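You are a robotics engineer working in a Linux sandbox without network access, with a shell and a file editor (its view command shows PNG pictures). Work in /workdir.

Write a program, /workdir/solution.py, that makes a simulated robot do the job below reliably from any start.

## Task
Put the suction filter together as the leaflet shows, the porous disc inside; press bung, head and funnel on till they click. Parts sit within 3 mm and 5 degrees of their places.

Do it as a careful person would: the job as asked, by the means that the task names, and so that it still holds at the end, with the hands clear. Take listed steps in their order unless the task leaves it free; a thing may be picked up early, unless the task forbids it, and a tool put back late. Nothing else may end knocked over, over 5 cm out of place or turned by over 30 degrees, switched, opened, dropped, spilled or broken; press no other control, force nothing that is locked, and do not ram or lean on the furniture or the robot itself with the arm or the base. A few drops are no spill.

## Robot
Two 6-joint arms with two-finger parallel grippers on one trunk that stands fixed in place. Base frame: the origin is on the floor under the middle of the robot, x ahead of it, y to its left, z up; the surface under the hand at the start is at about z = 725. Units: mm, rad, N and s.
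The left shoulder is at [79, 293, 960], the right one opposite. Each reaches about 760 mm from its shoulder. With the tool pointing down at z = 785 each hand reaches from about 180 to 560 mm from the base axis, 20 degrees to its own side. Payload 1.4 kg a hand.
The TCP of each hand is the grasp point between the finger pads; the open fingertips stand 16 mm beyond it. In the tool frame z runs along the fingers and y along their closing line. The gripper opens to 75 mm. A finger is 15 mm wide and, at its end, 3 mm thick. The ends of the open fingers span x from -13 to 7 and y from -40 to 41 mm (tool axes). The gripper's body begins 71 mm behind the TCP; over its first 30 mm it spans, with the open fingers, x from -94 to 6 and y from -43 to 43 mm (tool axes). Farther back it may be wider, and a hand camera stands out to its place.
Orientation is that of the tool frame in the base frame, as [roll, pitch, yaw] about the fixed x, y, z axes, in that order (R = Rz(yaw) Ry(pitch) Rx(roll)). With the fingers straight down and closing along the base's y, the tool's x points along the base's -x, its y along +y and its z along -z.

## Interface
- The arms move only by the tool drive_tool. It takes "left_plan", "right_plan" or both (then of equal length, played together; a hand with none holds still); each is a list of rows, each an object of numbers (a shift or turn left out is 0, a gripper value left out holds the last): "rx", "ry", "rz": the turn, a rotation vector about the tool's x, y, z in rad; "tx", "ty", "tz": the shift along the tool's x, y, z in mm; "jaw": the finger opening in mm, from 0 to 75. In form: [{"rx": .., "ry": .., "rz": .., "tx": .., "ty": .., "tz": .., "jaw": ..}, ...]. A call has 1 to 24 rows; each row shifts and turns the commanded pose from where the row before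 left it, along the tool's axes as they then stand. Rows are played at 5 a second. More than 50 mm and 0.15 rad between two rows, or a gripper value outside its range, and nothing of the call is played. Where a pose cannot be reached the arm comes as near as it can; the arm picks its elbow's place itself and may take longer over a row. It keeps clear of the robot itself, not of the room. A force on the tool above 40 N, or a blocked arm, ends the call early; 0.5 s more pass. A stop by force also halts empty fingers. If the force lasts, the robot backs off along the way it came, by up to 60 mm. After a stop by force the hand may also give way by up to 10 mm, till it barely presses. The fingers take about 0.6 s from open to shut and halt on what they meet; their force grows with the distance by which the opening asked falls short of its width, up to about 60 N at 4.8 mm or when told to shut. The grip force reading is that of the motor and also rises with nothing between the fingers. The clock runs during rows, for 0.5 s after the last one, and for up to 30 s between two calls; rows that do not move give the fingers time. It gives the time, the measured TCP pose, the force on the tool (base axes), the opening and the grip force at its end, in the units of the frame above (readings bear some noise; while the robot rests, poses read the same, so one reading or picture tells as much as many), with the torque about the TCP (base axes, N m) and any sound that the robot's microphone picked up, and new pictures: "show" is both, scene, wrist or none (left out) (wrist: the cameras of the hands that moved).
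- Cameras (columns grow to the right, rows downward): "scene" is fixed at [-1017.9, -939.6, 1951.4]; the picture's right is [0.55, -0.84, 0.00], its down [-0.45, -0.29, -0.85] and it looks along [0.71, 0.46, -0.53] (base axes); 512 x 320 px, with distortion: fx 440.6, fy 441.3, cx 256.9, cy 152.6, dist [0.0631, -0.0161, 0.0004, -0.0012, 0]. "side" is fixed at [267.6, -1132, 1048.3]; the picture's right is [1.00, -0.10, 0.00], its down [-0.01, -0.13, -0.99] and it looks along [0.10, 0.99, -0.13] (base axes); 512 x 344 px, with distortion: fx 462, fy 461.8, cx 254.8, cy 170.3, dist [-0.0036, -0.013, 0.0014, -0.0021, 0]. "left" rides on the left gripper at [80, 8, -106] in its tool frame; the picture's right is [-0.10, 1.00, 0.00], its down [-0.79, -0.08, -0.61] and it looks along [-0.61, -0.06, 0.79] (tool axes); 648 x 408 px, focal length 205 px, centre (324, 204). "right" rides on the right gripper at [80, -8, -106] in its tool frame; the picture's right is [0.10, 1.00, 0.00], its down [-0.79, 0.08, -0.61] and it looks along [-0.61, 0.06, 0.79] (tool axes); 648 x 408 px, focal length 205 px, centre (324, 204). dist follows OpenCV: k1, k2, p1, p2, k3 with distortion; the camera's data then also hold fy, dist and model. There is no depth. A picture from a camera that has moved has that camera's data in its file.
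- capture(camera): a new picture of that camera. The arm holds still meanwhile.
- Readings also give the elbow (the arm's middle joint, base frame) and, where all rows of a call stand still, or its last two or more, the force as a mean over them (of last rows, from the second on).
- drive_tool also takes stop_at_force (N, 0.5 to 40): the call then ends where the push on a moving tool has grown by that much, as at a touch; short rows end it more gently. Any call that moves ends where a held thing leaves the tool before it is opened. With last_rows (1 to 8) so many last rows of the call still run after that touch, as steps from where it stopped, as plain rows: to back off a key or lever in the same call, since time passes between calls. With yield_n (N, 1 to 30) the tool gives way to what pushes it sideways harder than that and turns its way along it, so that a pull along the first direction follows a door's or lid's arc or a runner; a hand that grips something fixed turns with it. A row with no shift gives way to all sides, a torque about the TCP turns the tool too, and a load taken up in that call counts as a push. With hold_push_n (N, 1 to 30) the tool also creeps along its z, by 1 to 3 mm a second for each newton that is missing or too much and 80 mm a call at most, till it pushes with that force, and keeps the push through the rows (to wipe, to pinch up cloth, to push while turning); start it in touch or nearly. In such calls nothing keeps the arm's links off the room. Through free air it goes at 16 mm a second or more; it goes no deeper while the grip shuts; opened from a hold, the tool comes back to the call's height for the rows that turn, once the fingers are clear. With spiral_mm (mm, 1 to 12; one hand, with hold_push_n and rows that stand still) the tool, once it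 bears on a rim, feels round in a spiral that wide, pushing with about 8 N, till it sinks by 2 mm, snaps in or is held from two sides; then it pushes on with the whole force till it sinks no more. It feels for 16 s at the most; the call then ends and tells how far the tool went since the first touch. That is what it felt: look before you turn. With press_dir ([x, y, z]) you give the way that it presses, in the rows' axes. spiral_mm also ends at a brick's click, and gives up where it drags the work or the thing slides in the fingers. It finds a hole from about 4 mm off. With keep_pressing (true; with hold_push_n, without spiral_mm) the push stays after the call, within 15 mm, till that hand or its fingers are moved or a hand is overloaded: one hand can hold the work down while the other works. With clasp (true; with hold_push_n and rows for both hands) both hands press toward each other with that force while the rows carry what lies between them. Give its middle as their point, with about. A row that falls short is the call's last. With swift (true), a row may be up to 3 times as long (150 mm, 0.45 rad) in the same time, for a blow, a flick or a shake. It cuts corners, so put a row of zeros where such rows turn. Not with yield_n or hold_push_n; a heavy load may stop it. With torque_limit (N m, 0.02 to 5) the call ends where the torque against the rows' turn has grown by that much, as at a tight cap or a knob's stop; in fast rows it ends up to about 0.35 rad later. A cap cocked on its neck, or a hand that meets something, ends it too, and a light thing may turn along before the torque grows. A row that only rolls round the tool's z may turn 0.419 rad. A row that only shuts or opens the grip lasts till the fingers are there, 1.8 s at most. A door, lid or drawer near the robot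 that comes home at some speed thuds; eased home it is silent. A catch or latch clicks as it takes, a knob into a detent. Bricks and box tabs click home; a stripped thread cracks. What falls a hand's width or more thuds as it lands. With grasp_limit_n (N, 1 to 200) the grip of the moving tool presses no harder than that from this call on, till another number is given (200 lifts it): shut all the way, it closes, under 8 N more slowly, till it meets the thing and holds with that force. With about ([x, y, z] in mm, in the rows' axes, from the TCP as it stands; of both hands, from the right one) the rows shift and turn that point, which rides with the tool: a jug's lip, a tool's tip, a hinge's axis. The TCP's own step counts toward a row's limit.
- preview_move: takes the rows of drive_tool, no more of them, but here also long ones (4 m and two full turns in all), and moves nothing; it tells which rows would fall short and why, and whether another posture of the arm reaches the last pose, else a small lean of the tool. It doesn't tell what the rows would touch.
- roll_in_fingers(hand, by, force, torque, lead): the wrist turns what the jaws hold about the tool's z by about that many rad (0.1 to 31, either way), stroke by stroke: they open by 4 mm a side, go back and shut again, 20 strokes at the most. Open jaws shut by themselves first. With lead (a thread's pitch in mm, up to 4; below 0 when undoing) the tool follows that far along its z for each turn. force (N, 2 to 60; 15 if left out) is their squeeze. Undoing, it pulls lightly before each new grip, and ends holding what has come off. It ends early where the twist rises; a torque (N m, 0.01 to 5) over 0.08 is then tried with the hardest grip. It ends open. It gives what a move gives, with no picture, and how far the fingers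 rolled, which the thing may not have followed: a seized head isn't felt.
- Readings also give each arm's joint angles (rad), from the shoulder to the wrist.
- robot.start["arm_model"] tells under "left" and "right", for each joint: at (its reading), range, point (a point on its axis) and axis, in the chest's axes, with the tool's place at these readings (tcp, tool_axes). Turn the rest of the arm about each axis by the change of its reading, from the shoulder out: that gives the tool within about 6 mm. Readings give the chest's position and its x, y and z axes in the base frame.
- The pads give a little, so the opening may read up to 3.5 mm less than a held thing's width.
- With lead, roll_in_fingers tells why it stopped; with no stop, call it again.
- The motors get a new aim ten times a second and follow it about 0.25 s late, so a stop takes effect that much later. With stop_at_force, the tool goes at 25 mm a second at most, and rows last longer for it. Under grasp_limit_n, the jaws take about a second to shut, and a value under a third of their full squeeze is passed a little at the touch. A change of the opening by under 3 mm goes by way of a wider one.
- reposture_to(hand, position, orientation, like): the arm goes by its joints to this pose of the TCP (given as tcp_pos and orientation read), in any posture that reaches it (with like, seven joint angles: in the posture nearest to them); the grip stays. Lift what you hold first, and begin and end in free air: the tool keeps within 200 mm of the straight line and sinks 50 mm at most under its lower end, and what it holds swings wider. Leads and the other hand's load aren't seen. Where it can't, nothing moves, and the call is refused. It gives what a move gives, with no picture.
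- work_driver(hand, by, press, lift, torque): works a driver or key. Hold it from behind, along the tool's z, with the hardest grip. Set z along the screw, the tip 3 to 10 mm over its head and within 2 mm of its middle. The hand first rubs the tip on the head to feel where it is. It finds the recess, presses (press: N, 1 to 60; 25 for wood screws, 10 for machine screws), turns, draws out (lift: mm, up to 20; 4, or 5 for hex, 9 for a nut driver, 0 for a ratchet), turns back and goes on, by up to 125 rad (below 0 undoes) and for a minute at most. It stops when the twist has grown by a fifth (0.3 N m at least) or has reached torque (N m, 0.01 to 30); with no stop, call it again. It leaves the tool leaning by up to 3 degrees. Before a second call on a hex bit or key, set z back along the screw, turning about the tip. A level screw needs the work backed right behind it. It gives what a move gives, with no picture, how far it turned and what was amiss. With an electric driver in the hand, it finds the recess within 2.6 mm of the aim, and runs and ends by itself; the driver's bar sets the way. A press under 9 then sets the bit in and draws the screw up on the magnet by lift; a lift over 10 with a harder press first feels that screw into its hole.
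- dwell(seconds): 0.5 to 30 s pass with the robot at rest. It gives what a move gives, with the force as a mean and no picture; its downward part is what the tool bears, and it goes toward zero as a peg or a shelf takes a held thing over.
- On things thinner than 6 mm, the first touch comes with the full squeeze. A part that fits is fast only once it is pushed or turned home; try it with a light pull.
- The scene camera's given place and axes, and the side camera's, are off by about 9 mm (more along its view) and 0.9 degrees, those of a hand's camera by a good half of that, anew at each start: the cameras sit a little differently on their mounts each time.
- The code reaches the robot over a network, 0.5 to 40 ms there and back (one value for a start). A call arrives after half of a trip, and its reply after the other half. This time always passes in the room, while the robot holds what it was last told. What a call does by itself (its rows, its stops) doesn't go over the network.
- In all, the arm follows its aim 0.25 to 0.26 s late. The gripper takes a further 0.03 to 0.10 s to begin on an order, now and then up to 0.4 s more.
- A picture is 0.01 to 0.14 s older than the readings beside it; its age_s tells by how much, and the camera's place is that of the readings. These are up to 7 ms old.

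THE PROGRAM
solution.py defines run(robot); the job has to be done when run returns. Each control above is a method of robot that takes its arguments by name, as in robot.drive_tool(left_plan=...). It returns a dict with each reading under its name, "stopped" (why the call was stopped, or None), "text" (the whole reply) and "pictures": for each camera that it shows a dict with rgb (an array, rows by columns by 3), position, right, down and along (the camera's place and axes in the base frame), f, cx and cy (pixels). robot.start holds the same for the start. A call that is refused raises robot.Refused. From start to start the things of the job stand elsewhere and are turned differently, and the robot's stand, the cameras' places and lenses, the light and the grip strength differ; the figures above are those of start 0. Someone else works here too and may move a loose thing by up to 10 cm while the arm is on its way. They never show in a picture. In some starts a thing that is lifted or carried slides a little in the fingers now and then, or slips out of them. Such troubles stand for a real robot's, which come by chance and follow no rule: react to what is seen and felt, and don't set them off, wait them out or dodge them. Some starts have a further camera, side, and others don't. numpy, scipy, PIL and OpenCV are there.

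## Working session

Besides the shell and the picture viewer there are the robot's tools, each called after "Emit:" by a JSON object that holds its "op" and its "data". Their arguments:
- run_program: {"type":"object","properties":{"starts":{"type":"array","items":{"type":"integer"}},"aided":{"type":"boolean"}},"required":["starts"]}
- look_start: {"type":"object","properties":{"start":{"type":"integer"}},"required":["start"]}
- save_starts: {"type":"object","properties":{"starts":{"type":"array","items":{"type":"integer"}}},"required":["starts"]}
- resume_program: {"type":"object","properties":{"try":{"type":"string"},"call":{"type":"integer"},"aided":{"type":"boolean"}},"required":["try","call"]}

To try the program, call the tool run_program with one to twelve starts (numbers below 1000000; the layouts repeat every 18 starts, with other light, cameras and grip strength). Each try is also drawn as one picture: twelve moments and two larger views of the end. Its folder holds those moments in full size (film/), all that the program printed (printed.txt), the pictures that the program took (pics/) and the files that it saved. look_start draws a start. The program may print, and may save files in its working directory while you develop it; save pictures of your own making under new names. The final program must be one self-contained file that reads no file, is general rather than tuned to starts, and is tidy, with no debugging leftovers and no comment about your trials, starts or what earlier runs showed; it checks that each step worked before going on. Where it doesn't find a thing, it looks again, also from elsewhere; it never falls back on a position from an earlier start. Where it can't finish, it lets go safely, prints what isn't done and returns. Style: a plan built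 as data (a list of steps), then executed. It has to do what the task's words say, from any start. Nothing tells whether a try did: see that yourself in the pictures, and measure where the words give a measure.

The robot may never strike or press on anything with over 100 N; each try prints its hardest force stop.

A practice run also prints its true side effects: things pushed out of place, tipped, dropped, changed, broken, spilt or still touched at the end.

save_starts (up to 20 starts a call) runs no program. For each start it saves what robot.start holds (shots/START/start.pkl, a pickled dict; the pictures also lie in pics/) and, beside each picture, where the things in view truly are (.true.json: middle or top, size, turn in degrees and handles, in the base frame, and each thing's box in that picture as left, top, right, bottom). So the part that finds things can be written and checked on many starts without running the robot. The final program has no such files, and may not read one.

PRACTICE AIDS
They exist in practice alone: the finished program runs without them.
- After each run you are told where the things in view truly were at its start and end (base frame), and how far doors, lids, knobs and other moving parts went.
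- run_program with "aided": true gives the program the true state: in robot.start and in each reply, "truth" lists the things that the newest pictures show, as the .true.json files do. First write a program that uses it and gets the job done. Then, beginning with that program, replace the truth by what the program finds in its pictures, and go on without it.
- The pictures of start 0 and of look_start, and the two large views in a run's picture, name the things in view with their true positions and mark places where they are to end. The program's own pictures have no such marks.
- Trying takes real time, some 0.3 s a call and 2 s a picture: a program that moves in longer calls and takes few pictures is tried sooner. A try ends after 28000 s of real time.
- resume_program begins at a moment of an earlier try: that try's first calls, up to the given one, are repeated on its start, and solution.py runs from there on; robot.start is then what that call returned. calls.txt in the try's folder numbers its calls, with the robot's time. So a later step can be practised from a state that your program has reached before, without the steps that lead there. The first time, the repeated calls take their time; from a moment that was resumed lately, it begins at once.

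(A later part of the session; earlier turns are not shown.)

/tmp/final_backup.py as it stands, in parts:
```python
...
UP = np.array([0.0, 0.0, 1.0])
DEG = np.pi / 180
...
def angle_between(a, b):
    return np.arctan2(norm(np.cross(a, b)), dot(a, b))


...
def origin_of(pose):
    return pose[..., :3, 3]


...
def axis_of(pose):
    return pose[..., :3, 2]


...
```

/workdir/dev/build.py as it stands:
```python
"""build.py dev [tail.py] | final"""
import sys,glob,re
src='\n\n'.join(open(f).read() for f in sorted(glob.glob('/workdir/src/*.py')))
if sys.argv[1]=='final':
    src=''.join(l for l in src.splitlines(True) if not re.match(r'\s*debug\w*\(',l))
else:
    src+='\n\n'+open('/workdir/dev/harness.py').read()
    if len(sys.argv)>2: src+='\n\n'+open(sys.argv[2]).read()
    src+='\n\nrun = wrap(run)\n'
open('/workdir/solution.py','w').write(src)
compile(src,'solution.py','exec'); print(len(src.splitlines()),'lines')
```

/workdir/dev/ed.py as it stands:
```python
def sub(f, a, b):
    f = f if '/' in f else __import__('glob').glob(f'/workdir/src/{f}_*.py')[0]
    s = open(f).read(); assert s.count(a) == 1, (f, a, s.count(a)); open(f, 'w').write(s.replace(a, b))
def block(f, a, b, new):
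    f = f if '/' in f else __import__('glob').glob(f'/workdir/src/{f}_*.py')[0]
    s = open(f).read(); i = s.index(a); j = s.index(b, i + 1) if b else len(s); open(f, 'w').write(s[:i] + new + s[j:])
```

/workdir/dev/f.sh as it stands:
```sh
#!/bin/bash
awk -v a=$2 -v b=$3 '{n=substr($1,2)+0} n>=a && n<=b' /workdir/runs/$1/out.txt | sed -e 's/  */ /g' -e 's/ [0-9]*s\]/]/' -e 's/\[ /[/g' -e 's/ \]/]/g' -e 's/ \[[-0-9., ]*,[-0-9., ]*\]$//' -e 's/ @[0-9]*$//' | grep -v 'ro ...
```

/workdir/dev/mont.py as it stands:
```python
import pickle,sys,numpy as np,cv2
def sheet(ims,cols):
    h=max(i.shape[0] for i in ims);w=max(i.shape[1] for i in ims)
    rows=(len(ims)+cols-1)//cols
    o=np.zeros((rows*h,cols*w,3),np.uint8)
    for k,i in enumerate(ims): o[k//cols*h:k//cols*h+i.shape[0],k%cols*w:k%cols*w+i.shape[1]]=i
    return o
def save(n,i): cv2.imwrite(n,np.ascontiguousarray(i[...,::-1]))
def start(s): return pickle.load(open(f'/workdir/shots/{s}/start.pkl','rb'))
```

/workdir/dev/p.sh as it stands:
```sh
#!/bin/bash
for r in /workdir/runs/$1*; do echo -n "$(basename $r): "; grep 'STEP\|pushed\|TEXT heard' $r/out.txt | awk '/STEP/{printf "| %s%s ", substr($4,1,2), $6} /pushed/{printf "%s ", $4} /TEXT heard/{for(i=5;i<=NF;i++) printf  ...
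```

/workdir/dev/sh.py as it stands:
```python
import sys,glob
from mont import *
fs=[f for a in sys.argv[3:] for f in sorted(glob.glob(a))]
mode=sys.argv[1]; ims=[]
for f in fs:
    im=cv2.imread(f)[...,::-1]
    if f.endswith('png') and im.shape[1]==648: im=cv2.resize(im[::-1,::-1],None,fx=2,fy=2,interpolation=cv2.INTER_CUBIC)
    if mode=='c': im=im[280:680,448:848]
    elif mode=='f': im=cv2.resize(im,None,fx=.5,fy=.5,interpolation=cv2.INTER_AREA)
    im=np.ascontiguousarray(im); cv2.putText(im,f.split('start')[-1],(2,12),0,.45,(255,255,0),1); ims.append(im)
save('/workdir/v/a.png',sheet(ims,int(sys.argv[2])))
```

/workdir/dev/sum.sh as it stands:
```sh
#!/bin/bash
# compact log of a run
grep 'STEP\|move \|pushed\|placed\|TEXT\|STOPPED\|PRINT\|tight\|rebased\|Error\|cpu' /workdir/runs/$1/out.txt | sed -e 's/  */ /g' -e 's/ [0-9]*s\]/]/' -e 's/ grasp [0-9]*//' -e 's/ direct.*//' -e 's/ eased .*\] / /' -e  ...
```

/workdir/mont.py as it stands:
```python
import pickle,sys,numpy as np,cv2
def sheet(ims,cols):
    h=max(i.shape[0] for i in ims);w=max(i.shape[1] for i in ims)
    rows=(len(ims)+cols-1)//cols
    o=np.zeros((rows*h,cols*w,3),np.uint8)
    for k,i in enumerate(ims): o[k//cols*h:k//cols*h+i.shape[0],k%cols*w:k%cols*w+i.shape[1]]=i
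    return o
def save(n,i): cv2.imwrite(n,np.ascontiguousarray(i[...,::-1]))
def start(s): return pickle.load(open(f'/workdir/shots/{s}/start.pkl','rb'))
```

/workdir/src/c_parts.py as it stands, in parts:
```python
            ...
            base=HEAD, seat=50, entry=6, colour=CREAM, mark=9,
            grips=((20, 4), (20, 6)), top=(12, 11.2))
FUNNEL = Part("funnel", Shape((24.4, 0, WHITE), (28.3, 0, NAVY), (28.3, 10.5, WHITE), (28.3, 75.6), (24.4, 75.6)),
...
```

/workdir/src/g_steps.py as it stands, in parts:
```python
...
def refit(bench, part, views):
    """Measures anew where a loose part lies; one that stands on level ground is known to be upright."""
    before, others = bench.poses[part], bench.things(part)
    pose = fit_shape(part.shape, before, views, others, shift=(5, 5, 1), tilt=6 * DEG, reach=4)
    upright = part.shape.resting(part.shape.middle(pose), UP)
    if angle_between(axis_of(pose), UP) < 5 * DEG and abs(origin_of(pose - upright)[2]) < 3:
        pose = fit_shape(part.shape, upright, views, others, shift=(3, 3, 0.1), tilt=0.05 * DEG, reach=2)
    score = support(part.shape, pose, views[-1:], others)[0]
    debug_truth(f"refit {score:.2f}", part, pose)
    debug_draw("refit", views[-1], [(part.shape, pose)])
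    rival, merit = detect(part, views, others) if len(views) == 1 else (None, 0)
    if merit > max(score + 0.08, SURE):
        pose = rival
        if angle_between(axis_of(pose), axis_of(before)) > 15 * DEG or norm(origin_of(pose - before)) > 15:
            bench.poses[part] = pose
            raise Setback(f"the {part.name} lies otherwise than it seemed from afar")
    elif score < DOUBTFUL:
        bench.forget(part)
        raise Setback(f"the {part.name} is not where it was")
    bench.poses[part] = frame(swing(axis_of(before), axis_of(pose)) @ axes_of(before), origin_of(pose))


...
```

View /workdir/v/a.png

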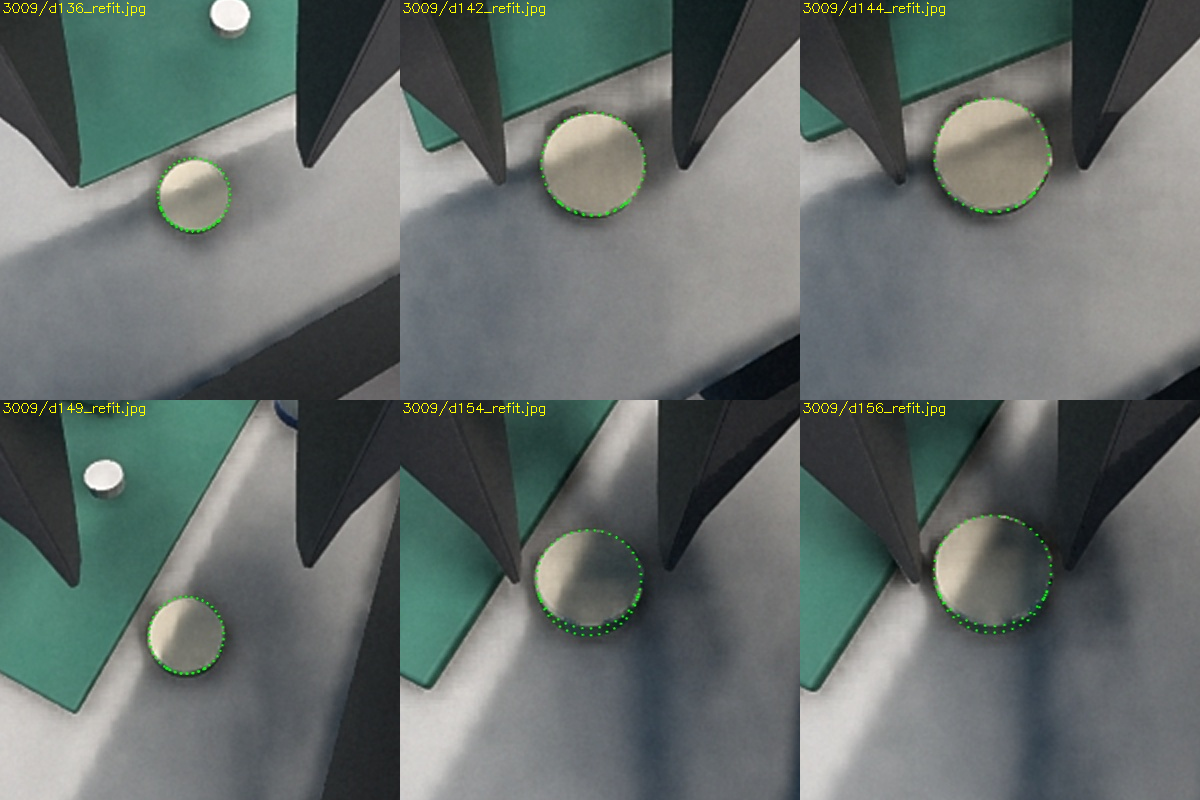

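```bash
cd /workdir && cat > /tmp/e.py <<'EOF'
from ed import *
sub('g', '''    if angle_between(axis_of(pose), UP) < 5 * DEG and abs(origin_of(pose - upright)[2]) < 3:
''', '''    if angle_between(axis_of(pose), UP) < 5 * DEG and -5 < max(origin_of(pose)[2], 0) - origin_of(upright)[2] < 3:
''')
EOF
PYTHONPATH=dev python /tmp/e.py && python dev/build.py final && python dev/lint.py && python dev/build.py dev && grep -n "BOARD_TOP =\|BOARD_TOP,\|BOARD_HALF =" src/*.py | head -3
```

```text
1735 lines
[]
1810 lines
src/a_geometry.py:20:BOARD_HALF = np.array([115.0, 250.0])
src/a_geometry.py:21:BOARD_TOP = 8.0
```

Emit:
{"op": "run_program", "data": {"starts": [3012,3013,3014,3015,3016,3017,3027,4100,4211,4322,4433,4544]}}

```text
start 3012: the program ran to its end; ended at 412 s after 257 calls; force stops 0; side effects: none; picture: runs/036_start3012/film.png
truly, at the start (base frame, mm): porous disc middle [473.0, 53.0, 739.0], turned -68.0 degrees; funnel lid middle [392.0, -204.0, 747.0], turned 120.0 degrees; rubber bung middle [510.0, 159.0, 747.0], turned 134.0 degrees; filter head middle [402.0, -84.0, 761.0], turned -141.0 degrees; filter funnel middle [314.0, 87.0, 762.0], turned 153.0 degrees; suction foot middle [507.0, -60.0, 762.0], turned -90.0 degrees; filter set board middle [480.0, -60.0, 743.0], turned -90.0 degrees
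truly, at the end (base frame, mm): funnel lid middle [507.0, -59.0, 908.0], turned 131.0 degrees; rubber bung middle [505.0, -60.0, 790.0], turned 113.0 degrees; filter head middle [506.0, -60.0, 804.0], turned -150.0 degrees; filter funnel middle [506.0, -59.0, 864.0], turned 123.0 degrees; folded teal t-shirt middle [474.0, -619.0, 754.0], turned -89.0 degrees; folded teal t-shirt middle [491.0, -614.0, 734.0], turned -91.0 degrees
truly, parts that move: brown sample box left lid wing turns from 90 (shut) to 0 (open) degrees: 0 at the start, 0 to 0 on the way, 0 at the end; brown sample box left back ear turns from 90 (shut) to 0 (open) degrees: 0 at the start, 0 to 0 on the way, 0 at the end; brown sample box left side turns from 90 (shut) to 0 (open) degrees: 0 at the start, 0 to 0 on the way, 0 at the end
The suction filter is put together.

start 3013: the program ran to its end; ended at 445 s after 275 calls; force stops 0; side effects: none; picture: runs/036_start3013/film.png
truly, at the start (base frame, mm): porous disc middle [340.0, 194.0, 739.0], turned -103.0 degrees; funnel lid middle [301.0, 49.0, 744.0], turned -63.0 degrees; rubber bung middle [574.0, 196.0, 744.0], turned 126.0 degrees; filter head middle [352.0, -203.0, 761.0], turned 9.0 degrees; filter funnel middle [357.0, 314.0, 767.0], turned -33.0 degrees; filter set board middle [430.0, 40.0, 743.0], turned -90.0 degrees; suction foot middle [457.0, 40.0, 762.0], turned -90.0 degrees
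truly, at the end (base frame, mm): porous disc middle [456.0, 40.0, 832.0], turned -83.0 degrees; funnel lid middle [456.0, 41.0, 908.0], turned -5.0 degrees; rubber bung middle [455.0, 40.0, 790.0], turned 141.0 degrees; filter head middle [456.0, 41.0, 804.0], turned 9.0 degrees; filter funnel middle [456.0, 41.0, 864.0], turned -103.0 degrees; folded teal t-shirt middle [424.0, -519.0, 754.0], turned -89.0 degrees; folded teal t-shirt middle [441.0, -514.0, 734.0], turned -91.0 degrees
The suction filter is put together.

start 3014: the program ran to its end; ended at 462 s after 267 calls; force stops 0; side effects: none; picture: runs/036_start3014/film.png
truly, at the start (base frame, mm): porous disc middle [311.0, -16.0, 738.0], turned 105.0 degrees; funnel lid middle [441.0, -204.0, 747.0], turned -141.0 degrees; rubber bung middle [299.0, 127.0, 743.0], turned 156.0 degrees; filter head middle [284.0, -199.0, 753.0], turned -158.0 degrees; filter funnel middle [450.0, 330.0, 762.0], turned -64.0 degrees; suction foot middle [457.0, 40.0, 762.0], turned -90.0 degrees; filter set board middle [430.0, 40.0, 743.0], turned -90.0 degrees; suction filter leaflet middle [721.0, 107.0, 858.0], turned -100.0 degrees
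truly, at the end (base frame, mm): porous disc middle [456.0, 40.0, 832.0], turned -153.0 degrees; funnel lid middle [456.0, 41.0, 907.0], turned -112.0 degrees; rubber bung middle [455.0, 40.0, 790.0], turned -176.0 degrees; filter head middle [456.0, 40.0, 804.0], turned 171.0 degrees; filter funnel middle [456.0, 41.0, 864.0], turned -95.0 degrees; folded teal t-shirt middle [424.0, -519.0, 754.0], turned -89.0 degrees; folded teal t-shirt middle [441.0, -514.0, 734.0], turned -91.0 degrees
truly, parts that move: brown sample box left front ear turns from 90 (shut) to 0 (open) degrees: 0 at the start, 0 to 0 on the way, 0 at the end
The suction filter is put together.

start 3015: the program ran to its end; ended at 392 s after 244 calls; force stops 0; side effects: none; picture: runs/036_start3015/film.png
truly, at the start (base frame, mm): porous disc middle [363.0, 324.0, 731.0], turned 30.0 degrees; funnel lid middle [292.0, -155.0, 743.0], turned -31.0 degrees; rubber bung middle [316.0, -40.0, 747.0], turned 126.0 degrees; filter head middle [552.0, 79.0, 753.0], turned -92.0 degrees; filter funnel middle [508.0, 253.0, 770.0], turned 122.0 degrees; suction foot middle [457.0, 40.0, 762.0], turned -90.0 degrees; filter set board middle [430.0, 40.0, 743.0], turned -90.0 degrees; suction filter leaflet middle [713.0, 161.0, 858.0], turned -95.0 degrees
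truly, at the end (base frame, mm): porous disc middle [455.0, 40.0, 832.0], turned -49.0 degrees; funnel lid middle [455.0, 40.0, 907.0], turned 19.0 degrees; rubber bung middle [455.0, 40.0, 790.0], turned 155.0 degrees; filter head middle [455.0, 40.0, 804.0], turned -112.0 degrees; filter funnel middle [455.0, 40.0, 864.0], turned 94.0 degrees; folded teal t-shirt middle [424.0, -519.0, 754.0], turned -89.0 degrees; folded teal t-shirt middle [441.0, -514.0, 734.0], turned -91.0 degrees
The funnel is no longer where it was.
Could not put the funnel on the head this time: something has been moved.
The suction filter is put together.

start 3016: the program ran to its end; ended at 443 s after 249 calls; force stops 0; side effects: none; picture: runs/036_start3016/film.png
truly, at the start (base frame, mm): porous disc middle [389.0, 355.0, 735.0], turned 149.0 degrees; funnel lid middle [431.0, -41.0, 747.0], turned 69.0 degrees; rubber bung middle [336.0, 224.0, 744.0], turned 102.0 degrees; filter head middle [331.0, -156.0, 753.0], turned -64.0 degrees; filter funnel middle [511.0, 324.0, 770.0], turned 107.0 degrees; filter set board middle [480.0, 90.0, 743.0], turned -90.0 degrees; suction foot middle [507.0, 90.0, 762.0], turned -90.0 degrees
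truly, at the end (base frame, mm): funnel lid middle [507.0, 91.0, 907.0], turned 86.0 degrees; rubber bung middle [505.0, 90.0, 790.0], turned 9.0 degrees; filter head middle [505.0, 90.0, 804.0], turned -34.0 degrees; filter funnel middle [506.0, 90.0, 864.0], turned 86.0 degrees; folded teal t-shirt middle [474.0, -469.0, 754.0], turned -89.0 degrees; folded teal t-shirt middle [491.0, -464.0, 734.0], turned -91.0 degrees
truly, parts that move: brown sample box left front ear turns from 90 (shut) to 0 (open) degrees: 0 at the start, 0 to 0 on the way, 0 at the end
The suction filter is put together.

start 3017: the program ran to its end; ended at 478 s after 287 calls; force stops 0; side effects: none; picture: runs/036_start3017/film.png
truly, at the start (base frame, mm): porous disc middle [511.0, 181.0, 735.0], turned 88.0 degrees; funnel lid middle [420.0, -181.0, 747.0], turned 93.0 degrees; rubber bung middle [241.0, 83.0, 744.0], turned -87.0 degrees; filter head middle [283.0, -19.0, 761.0], turned 51.0 degrees; filter funnel middle [327.0, 225.0, 770.0], turned 117.0 degrees; suction foot middle [407.0, 40.0, 762.0], turned -90.0 degrees; filter set board middle [380.0, 40.0, 743.0], turned -90.0 degrees; suction filter leaflet middle [689.0, 61.0, 858.0], turned -88.0 degrees
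truly, at the end (base frame, mm): porous disc middle [405.0, 40.0, 832.0], turned 46.0 degrees; funnel lid middle [405.0, 39.0, 907.0], turned 122.0 degrees; rubber bung middle [405.0, 40.0, 790.0], turned 82.0 degrees; filter head middle [405.0, 40.0, 804.0], turned 70.0 degrees; filter funnel middle [405.0, 40.0, 864.0], turned 127.0 degrees; folded teal t-shirt middle [374.0, -519.0, 754.0], turned -89.0 degrees; folded teal t-shirt middle [391.0, -514.0, 734.0], turned -91.0 degrees; suction foot middle [407.0, 40.0, 762.0], turned -90.0 degrees
The suction filter is put together.

start 3027: the program ran to its end; ended at 549 s after 327 calls; force stops 0; side effects: none; picture: runs/036_start3027/film.png
truly, at the start (base frame, mm): porous disc middle [233.0, 133.0, 731.0], turned 70.0 degrees; funnel lid middle [315.0, -282.0, 747.0], turned 150.0 degrees; rubber bung middle [400.0, 55.0, 747.0], turned 158.0 degrees; filter head middle [455.0, -230.0, 761.0], turned -164.0 degrees; filter funnel middle [226.0, -75.0, 762.0], turned 8.0 degrees; suction foot middle [407.0, -60.0, 762.0], turned -90.0 degrees; filter set board middle [380.0, -60.0, 743.0], turned -90.0 degrees; suction filter leaflet middle [658.0, -128.0, 858.0], turned -87.0 degrees; folded teal t-shirt middle [374.0, -619.0, 754.0], turned -89.0 degrees; folded teal t-shirt middle [391.0, -614.0, 734.0], turned -91.0 degrees
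truly, at the end (base frame, mm): porous disc middle [406.0, -60.0, 833.0], turned 174.0 degrees; funnel lid middle [405.0, -60.0, 908.0], turned 139.0 degrees; rubber bung middle [405.0, -60.0, 790.0], turned 139.0 degrees; filter head middle [405.0, -60.0, 805.0], turned 100.0 degrees; filter funnel middle [405.0, -60.0, 865.0], turned 163.0 degrees; folded teal t-shirt middle [374.0, -619.0, 754.0], turned -89.0 degrees; folded teal t-shirt middle [391.0, -614.0, 734.0], turned -91.0 degrees; suction foot middle [407.0, -60.0, 762.0], turned -90.0 degrees; filter set board middle [380.0, -60.0, 743.0], turned -90.0 degrees
Could not put the head into the bung this time: the right arm was stopped (stopped in row 10 (right hand): the held thing left the tool; the commanded pose is now the measured one).
Could not put the head into the bung this time: the right arm was stopped (stopped in row 16 (right hand): the held thing left the tool; the commanded pose is now the measured one).
The suction filter is put together.

start 4100: the program ran to its end; ended at 400 s after 244 calls; force stops 0; side effects: none; picture: runs/036_start4100/film.png
truly, at the start (base frame, mm): porous disc middle [321.0, 113.0, 739.0], turned 100.0 degrees; funnel lid middle [375.0, -312.0, 747.0], turned 14.0 degrees; rubber bung middle [395.0, 132.0, 747.0], turned 132.0 degrees; filter head middle [469.0, 83.0, 761.0], turned 174.0 degrees; filter funnel middle [318.0, -136.0, 770.0], turned -85.0 degrees; suction foot middle [457.0, -110.0, 762.0], turned -90.0 degrees; filter set board middle [430.0, -110.0, 743.0], turned -90.0 degrees; suction filter leaflet middle [694.0, -133.0, 858.0], turned -84.0 degrees
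truly, at the end (base frame, mm): porous disc middle [455.0, -110.0, 832.0], turned 70.0 degrees; funnel lid middle [454.0, -110.0, 908.0], turned 34.0 degrees; rubber bung middle [455.0, -110.0, 790.0], turned 111.0 degrees; filter head middle [455.0, -110.0, 804.0], turned 163.0 degrees; filter funnel middle [454.0, -110.0, 864.0], turned -104.0 degrees; folded teal t-shirt middle [424.0, -669.0, 754.0], turned -89.0 degrees; folded teal t-shirt middle [441.0, -664.0, 734.0], turned -91.0 degrees; filter set board middle [430.0, -110.0, 743.0], turned -90.0 degrees; suction foot middle [457.0, -110.0, 762.0], turned -90.0 degrees
The suction filter is put together.

start 4211: the program ran to its end; ended at 826 s after 496 calls; force stops 0; side effects: none; picture: runs/036_start4211/film.png
truly, at the start (base frame, mm): porous disc middle [517.0, -17.0, 731.0], turned -144.0 degrees; funnel lid middle [376.0, -270.0, 745.0], turned 95.0 degrees; rubber bung middle [229.0, 96.0, 746.0], turned -100.0 degrees; filter head middle [255.0, -74.0, 753.0], turned -134.0 degrees; filter funnel middle [450.0, 181.0, 770.0], turned 78.0 degrees; suction foot middle [407.0, -10.0, 762.0], turned -90.0 degrees; filter set board middle [380.0, -10.0, 743.0], turned -90.0 degrees; suction filter leaflet middle [651.0, 27.0, 858.0], turned -91.0 degrees
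truly, at the end (base frame, mm): porous disc middle [406.0, -9.0, 832.0], turned -85.0 degrees; funnel lid middle [406.0, -10.0, 907.0], turned 177.0 degrees; rubber bung middle [406.0, -10.0, 790.0], turned 20.0 degrees; filter head middle [406.0, -10.0, 804.0], turned -173.0 degrees; filter funnel middle [406.0, -10.0, 864.0], turned 61.0 degrees; folded teal t-shirt middle [374.0, -569.0, 754.0], turned -89.0 degrees; folded teal t-shirt middle [391.0, -564.0, 734.0], turned -91.0 degrees
Could not lay the disc into the head this time: the disc does not go in.
The disc is no longer where it was.
Could not lay the disc into the head this time: something has been moved.
The suction filter is put together.

start 4322: the program ran to its end; ended at 404 s after 247 calls; force stops 0; side effects: none; picture: runs/036_start4322/film.png
truly, at the start (base frame, mm): porous disc middle [226.0, 34.0, 731.0], turned -64.0 degrees; funnel lid middle [249.0, -237.0, 744.0], turned 54.0 degrees; rubber bung middle [477.0, 237.0, 739.0], turned -180.0 degrees; filter head middle [468.0, 83.0, 761.0], turned -137.0 degrees; filter funnel middle [274.0, -123.0, 770.0], turned 62.0 degrees; suction foot middle [407.0, -60.0, 762.0], turned -90.0 degrees; filter set board middle [380.0, -60.0, 743.0], turned -90.0 degrees; suction filter leaflet middle [665.0, 24.0, 858.0], turned -90.0 degrees
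truly, at the end (base frame, mm): funnel lid middle [405.0, -60.0, 907.0], turned 161.0 degrees; rubber bung middle [405.0, -60.0, 790.0], turned 150.0 degrees; filter head middle [406.0, -60.0, 804.0], turned -147.0 degrees; filter funnel middle [406.0, -60.0, 864.0], turned 32.0 degrees; folded teal t-shirt middle [374.0, -619.0, 754.0], turned -89.0 degrees; folded teal t-shirt middle [391.0, -614.0, 734.0], turned -91.0 degrees; suction foot middle [407.0, -60.0, 762.0], turned -90.0 degrees; filter set board middle [380.0, -60.0, 743.0], turned -90.0 degrees
The suction filter is put together.

start 4433: the program ran to its end; ended at 469 s after 288 calls; force stops 0; side effects: none; picture: runs/036_start4433/film.png
truly, at the start (base frame, mm): porous disc middle [406.0, 99.0, 739.0], turned 175.0 degrees; funnel lid middle [387.0, -61.0, 747.0], turned 180.0 degrees; rubber bung middle [623.0, 267.0, 744.0], turned -80.0 degrees; filter head middle [551.0, -162.0, 761.0], turned 34.0 degrees; filter funnel middle [412.0, 250.0, 770.0], turned -13.0 degrees; folded teal t-shirt middle [474.0, -519.0, 754.0], turned -89.0 degrees; folded teal t-shirt middle [491.0, -514.0, 734.0], turned -91.0 degrees; suction foot middle [507.0, 40.0, 762.0], turned -90.0 degrees; filter set board middle [480.0, 40.0, 743.0], turned -90.0 degrees
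truly, at the end (base frame, mm): porous disc middle [506.0, 40.0, 832.0], turned -176.0 degrees; funnel lid middle [506.0, 41.0, 907.0], turned -161.0 degrees; rubber bung middle [505.0, 40.0, 790.0], turned -119.0 degrees; filter head middle [506.0, 40.0, 804.0], turned 24.0 degrees; filter funnel middle [506.0, 40.0, 864.0], turned -34.0 degrees; folded teal t-shirt middle [474.0, -519.0, 754.0], turned -89.0 degrees; folded teal t-shirt middle [491.0, -514.0, 734.0], turned -91.0 degrees
truly, parts that move: brown sample box left lid wing turns from 90 (shut) to 0 (open) degrees: 0 at the start, 0 to 0 on the way, 0 at the end; brown sample box left back ear turns from 90 (shut) to 0 (open) degrees: 0 at the start, 0 to 0 on the way, 0 at the end; brown sample box left front ear turns from 90 (shut) to 0 (open) degrees: 0 at the start, 0 to 0 on the way, 0 at the end
The suction filter is put together.

start 4544: the program ran to its end; ended at 477 s after 266 calls; force stops 0; side effects: none; picture: runs/036_start4544/film.png
truly, at the start (base frame, mm): porous disc middle [311.0, -16.0, 738.0], turned 105.0 degrees; funnel lid middle [441.0, -204.0, 747.0], turned -141.0 degrees; rubber bung middle [299.0, 127.0, 743.0], turned 156.0 degrees; filter head middle [284.0, -199.0, 753.0], turned -158.0 degrees; filter funnel middle [450.0, 330.0, 762.0], turned -64.0 degrees; suction foot middle [457.0, 40.0, 762.0], turned -90.0 degrees; filter set board middle [430.0, 40.0, 743.0], turned -90.0 degrees
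truly, at the end (base frame, mm): porous disc middle [456.0, 40.0, 832.0], turned -136.0 degrees; funnel lid middle [455.0, 40.0, 907.0], turned -112.0 degrees; rubber bung middle [455.0, 40.0, 790.0], turned -161.0 degrees; filter head middle [456.0, 40.0, 804.0], turned 172.0 degrees; filter funnel middle [455.0, 40.0, 864.0], turned -95.0 degrees; folded teal t-shirt middle [424.0, -519.0, 754.0], turned -89.0 degrees; folded teal t-shirt middle [441.0, -514.0, 734.0], turned -91.0 degrees
The suction filter is put together.
```

```bash
cd /workdir && dev/p.sh 036; dev/sum.sh 036_start4211 170 | sed -n 10,70p
```

```text
036_start3012: | pubung 3.2 | prbung S 0.5 | puhead S -0.4 | ladisc 2.5 | pufunnel S 0.2 | pulid 0.6  
036_start3013: | pubung 1.0 | pubung 3.2 | prbung S 1.1 | puhead S 0.6 | ladisc 4.2 | pufunnel S 0.1 | pulid 0.8  
036_start3014: | pubung 4.7 | prbung S 0.2 | puhead S -0.3 | ladisc 4.4 | pufunnel S 0.8 | pulid 0.3  
036_start3015: | pubung 5.0 | prbung S 0.4 | puhead S -0.2 | ladisc 2.4 | pufunnel | pufunnel S -0.2 | pulid 1.4  
036_start3016: | pubung S -0.5 | puhead S 0.0 | ladisc 2.7 | pufunnel SP S 0.3 | pulid 0.7  
036_start3017: | pubung 0.6 | pubung 2.5 | prbung S 0.5 | puhead S -0.0 | ladisc 2.3 | pufunnel P S S -1.1 | pulid 0.1  
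036_start3027: | pubung 11.4 7.3 | prbung S -0.1 | puhead | puhead | puhead S -0.5 | ladisc 1.3 | pufunnel SP S -0.3 | pulid 0.7  
036_start4100: | pubung 4.2 | prbung S 0.1 | puhead S -0.3 | ladisc 2.8 | pufunnel SP S 0.4 | pulid P S 2.9  
036_start4211: | pubung -0.7 | pubung 3.5 | prbung S 0.3 | puhead S -0.2 | ladisc 5.6 4.9 5.1 5.3 4.6 4.9 4.7 4.6 5.1 4.9 4.8 | ladisc -0.2 | ladisc 3.8 | pufunnel S 0.4 | pulid 1.7  
036_start4322: | pubung 3.3 | prbung S 0.8 | puhead S -0.2 | ladisc 2.5 | pufunnel SP S 0.6 | pulid 0.8  
036_start4433: | pubung -0.1 | pubung 2.7 | prbung S -0.0 | puhead S -0.4 | ladisc 2.7 | pufunnel SP S -0.1 | pulid 1.7  
036_start4544: | pubung 3.7 | prbung S 0.1 | puhead S -0.6 | ladisc 3.0 | pufunnel S -0.5 | pulid 1.6  
[115] snap
[116] pushed 0.3 1
[117] STEP put the head into the bung 1
[117] move head 1 lean 15.0 costs 2.2 2.3 4.5
[163] snap
[164] pushed -0.2 2
[167] placed 0.91 [0.67 0.33 0.56] head [26.14 0.29 80.26] tilt 0.2 [ 0.1 -0.2] 
[167] STEP lay the disc into the head 1
[167] move disc 1 lean 30.0 costs 3.9 4.0 7.9
[207] pushed 5.6 2
[219] pushed 4.9 2
[229] pushed 5.1 2
[241] pushed 5.3 2
[252] pushed 4.6 2
[264] pushed 4.9 2
[277] pushed 4.7 2
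[290] pushed 4.6 2
[302] pushed 5.1 2
[315] pushed 4.9 2
[329] pushed 4.8 2
[330] PRINT Could not lay the disc into the head this time: the disc does not go in.
[330] STEP lay the disc into the head 2
[333] rebased [-0.09 -0.68 -9.81] [-0.26 0.57 1.31]
[349] pushed -0.2 2
[358] move disc 1 lean 15.0 costs 2.4 3.1 5.5
[370] PRINT The disc is no longer where it was.
[370] PRINT Could not lay the disc into the head this time: something has been moved.
[370] STEP lay the disc into the head 3
[370] move disc 1 lean 15.0 costs 2.6 3.1 5.8
[406] pushed 3.8 2
[409] placed 1.02 [-0.43 0.34 0.13] disc [ 25.44 0.61 107.24] tilt 0.2 [ 0.05 -0.16] 
[409] STEP put the funnel on the head 1
[409] move funnel 0 lean 20.0 costs 1.2 2.4 3.7
[447] snap
[448] pushed 0.4 3
[451] placed 0.83 [ 0.06 0.16 -0.35] funnel [ 25.68 1.04 138.97] tilt 0.2 [ 0.16 -0.04] 
[451] STEP put the lid on the funnel 1
[451] move lid 1 lean 20.0 costs 1.7 3.1 4.9
[491] pushed 1.7 3
[494] placed 1.16 [-0.48 -1.08 0.69] lid [ 25.27 -0.51 182.95] tilt 0.6 [-0.05 0.59] 
[494] STEP take the hands away 1
[496] PRINT The suction filter is put together.
[496] cpu 38.326134919
```

```bash
cd /workdir && dev/f.sh 036_start4211 167 221; python dev/sh.py c 3 'runs/036_start4211/d17[0-9]_refit.jpg' 'runs/036_start4211/d18[0-9]_refit.jpg' 'runs/036_start4211/d19[0-9]_base.jpg' 'runs/036_start4211/d20[0-9]_base.jpg'
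```

```text
[167] base bung [25.47 -0.04 64.6] tilt 0.0 [0. 0.] 
[167] STEP lay the disc into the head 1
[167] move disc 1 lean 30.0 grasp 12 costs 3.9 4.0 7.9 direct [9.58 7.9]
[171] refit 0.77 disc [137.41 -7.26 5.59] tilt 0.0 [-0. -0.] 
[175] miss [-0.87 1.81 -3.76] [0. 0. 0.] [-1.78 -0.64 1.07]
[176] miss [0.05 1. -0.54] [-0.61 1.27 -2.63] [-1.87 -1.45 1.22]
[177] refit 0.62 disc [137.46 -6.73 5.64] tilt 0.0 [-0. -0.] 
[178] miss [0.96 2.29 -1.36] [-0.61 1.27 -2.63] [0.33 0.44 1.]
[179] miss [-1.17 -1.86 -2.2] [0.06 2.87 -3.58] [-3.38 -2.71 1.03]
[180] miss [-0.05 0.88 0.03] [-0.76 1.57 -5.12] [-1.16 -1.15 0.88]
[181] refit 0.61 disc [137.91 -6.25 5.62] tilt 0.0 [-0.01 -0.01] 
[182] miss [1.02 0.76 0.05] [-0.76 1.57 -5.12] [0.2 -0.15 1.33]
[183] miss [1.23 0.35 0.56] [-0.05 2.1 -5.09] [-1.21 -0.83 1.27]
[184] miss [-0.81 -1.06 0.62] [0.81 2.35 -4.7] [-2.82 -2.18 1.13]
[185] miss [0.52 0.37 2.06] [0.25 1.61 -4.26] [0.39 0.27 -0.05]
[186] gripped 38.4 40 23.3 [0.51 0.5 0.41]
[188] held disc [138.49 -5.86 22.32] tilt 1.3 [-1.07 -0.76] 
[191] held disc [25.45 -4.52 134.01] tilt 1.0 [0.35 0.95] 
[191] base head [26.36 1.17 80.13] tilt 0.0 [0. 0.] 
[192] miss [2.7 3.11 -3.49] [0. 0. 0.] [-0.09 -0.67 1.08]
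[193] miss [-0.57 1.62 -1.27] [1.89 2.18 -2.44] [-1.05 -0.81 0.91]
[194] miss [-0.13 0.03 0.24] [1.49 3.32 -3.34] [-0.45 -0.81 1.1]
[195] held disc [26.49 1.28 124.67] tilt 0.4 [0.2 0.33] 
[195] base head [26.17 1.3 80.16] tilt 0.0 [0. 0.] 
[196] miss [0.48 -1.46 -0.85] [1.49 3.32 -3.34] [0.13 -0.34 1.32]
[197] miss [0.47 -0.74 -0.45] [1.82 2.3 -3.93] [-0.26 -0.72 0.94]
[198] miss [0.37 1.51 1.17] [2.15 1.78 -4.24] [0.15 0.29 1.1]
[199] miss [-0.36 -0.07 0.13] [2.41 2.83 -3.42] [-1.66 -1.54 0.16]
[200] held disc [25.44 1.67 117.1] tilt 0.3 [0.22 0.26] 
[200] base head [26.62 0.67 80.16] tilt 0.0 [0. 0.] 
[201] miss [-0.71 -0.66 -1.57] [2.41 2.83 -3.42] [-0.68 -0.38 0.94]
[202] miss [0.64 -0.41 -0.24] [1.91 2.37 -4.53] [0.27 0.36 1.15]
[203] miss [0.34 -0.11 -0.14] [2.36 2.08 -4.69] [-0.47 -0.54 0.72]
[204] push 6.0 [-0.27 0.08 6.73] [-0.05 0.05 1.21]
[205] push 4.5 [0.21 -0.11 5.83] [-1.18 -0.36 3.86]
[206] push 3.0 [-0.52 0.97 4.71] [-1.91 -1.26 7.79]
[207] pushed 5.6 eased [0.65 1.1 5.41] [-1.26 -1.11 3.32] 2
[209] held disc [27.54 2.78 118.27] tilt 0.4 [0.35 -0.] 
[209] base head [26.13 0.73 80.08] tilt 0.0 [-0. 0.] 
[210] miss [1.67 0.1 1.98] [2.36 2.08 -4.69] [2.26 1.78 0.59]
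[211] miss [-0.76 -2.08 -0.79] [3.53 2.15 -3.31] [1.5 1.21 -0.17]
[212] miss [0.71 -0.03 0.95] [3. 0.7 -3.86] [1.93 1.47 -0.05]
[213] miss [-0.13 -0.26 -1.08] [3.49 0.68 -3.2] [0.39 0.6 -0.39]
[214] push 6.0 [-0.36 0.42 7.71] [0.19 0. 0.38]
[215] push 4.5 [-0.35 0.71 7.39] [-0.35 -0.38 1.18]
[216] push 3.0 [-0.15 0.41 5.6] [-0.35 -0.21 1.31]
[217] push 1.5 [0.53 0.02 4.51] [-0.94 -0.33 0.86]
[219] pushed 4.9 eased [1.54 0.17 4.91] [-1.9 -0.66 0.44] 2
[221] held disc [27.88 1.77 120.61] tilt 0.4 [-0.24 -0.27] 
[221] base head [26.37 0.51 79.96] tilt 0.0 [-0. 0.] 
```

View /workdir/v/a.png

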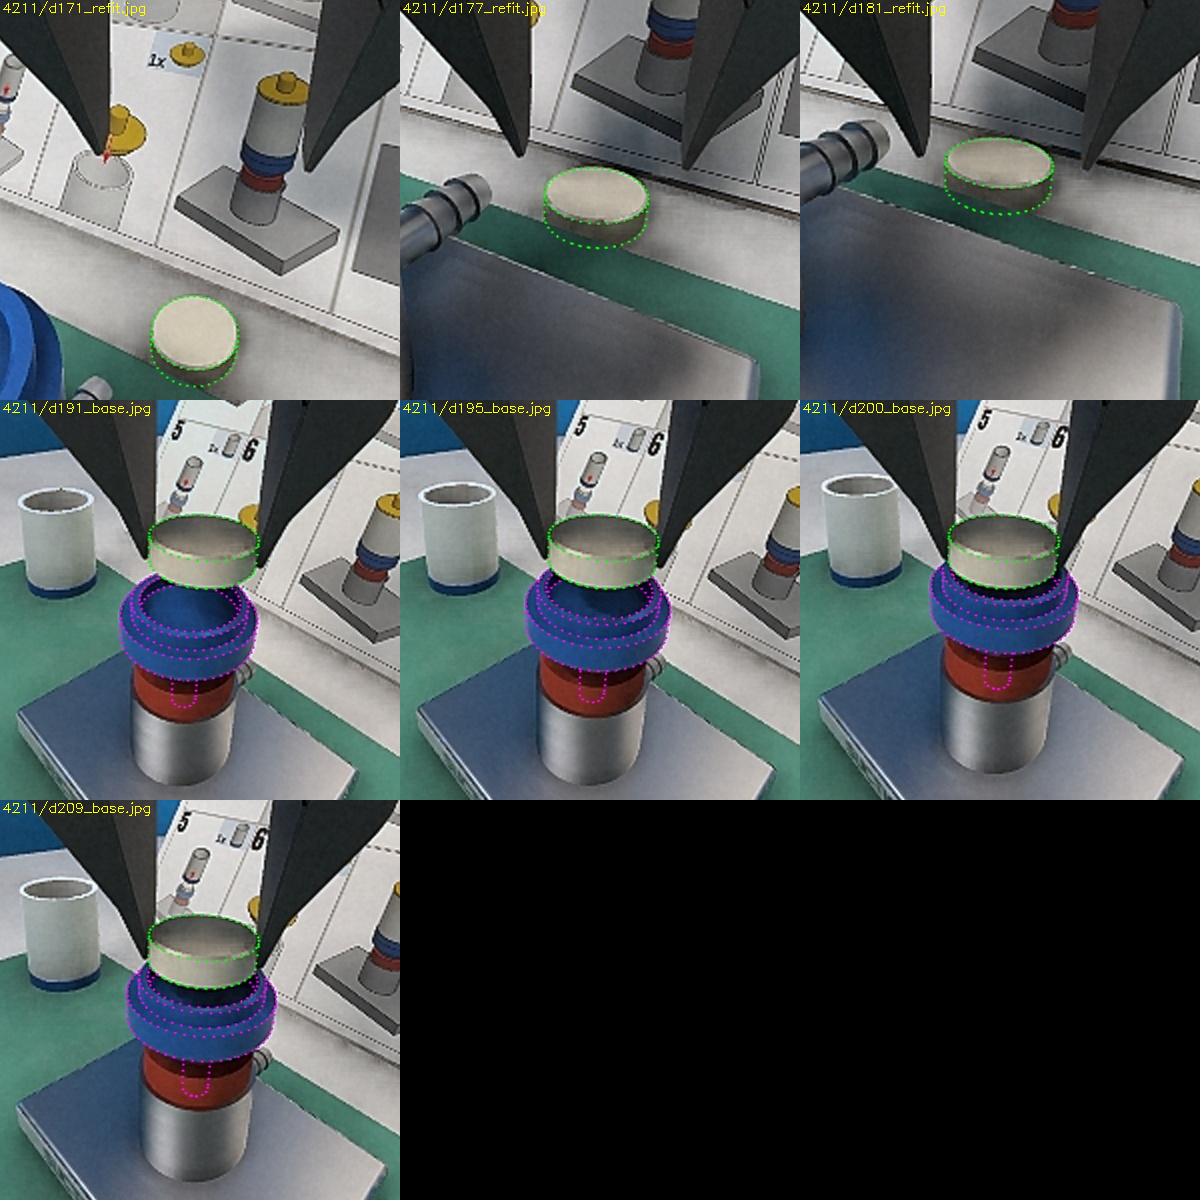

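```bash
cd /workdir && cat > /tmp/e.py <<'EOF'
from ed import *
sub('c', "grips=((20, 4), (20, 6))", "grips=((20, 5), (20, 6.5))")
EOF
PYTHONPATH=dev python /tmp/e.py && python dev/build.py final && python dev/lint.py && python dev/build.py dev
```

```text
1735 lines
[]
1810 lines
```

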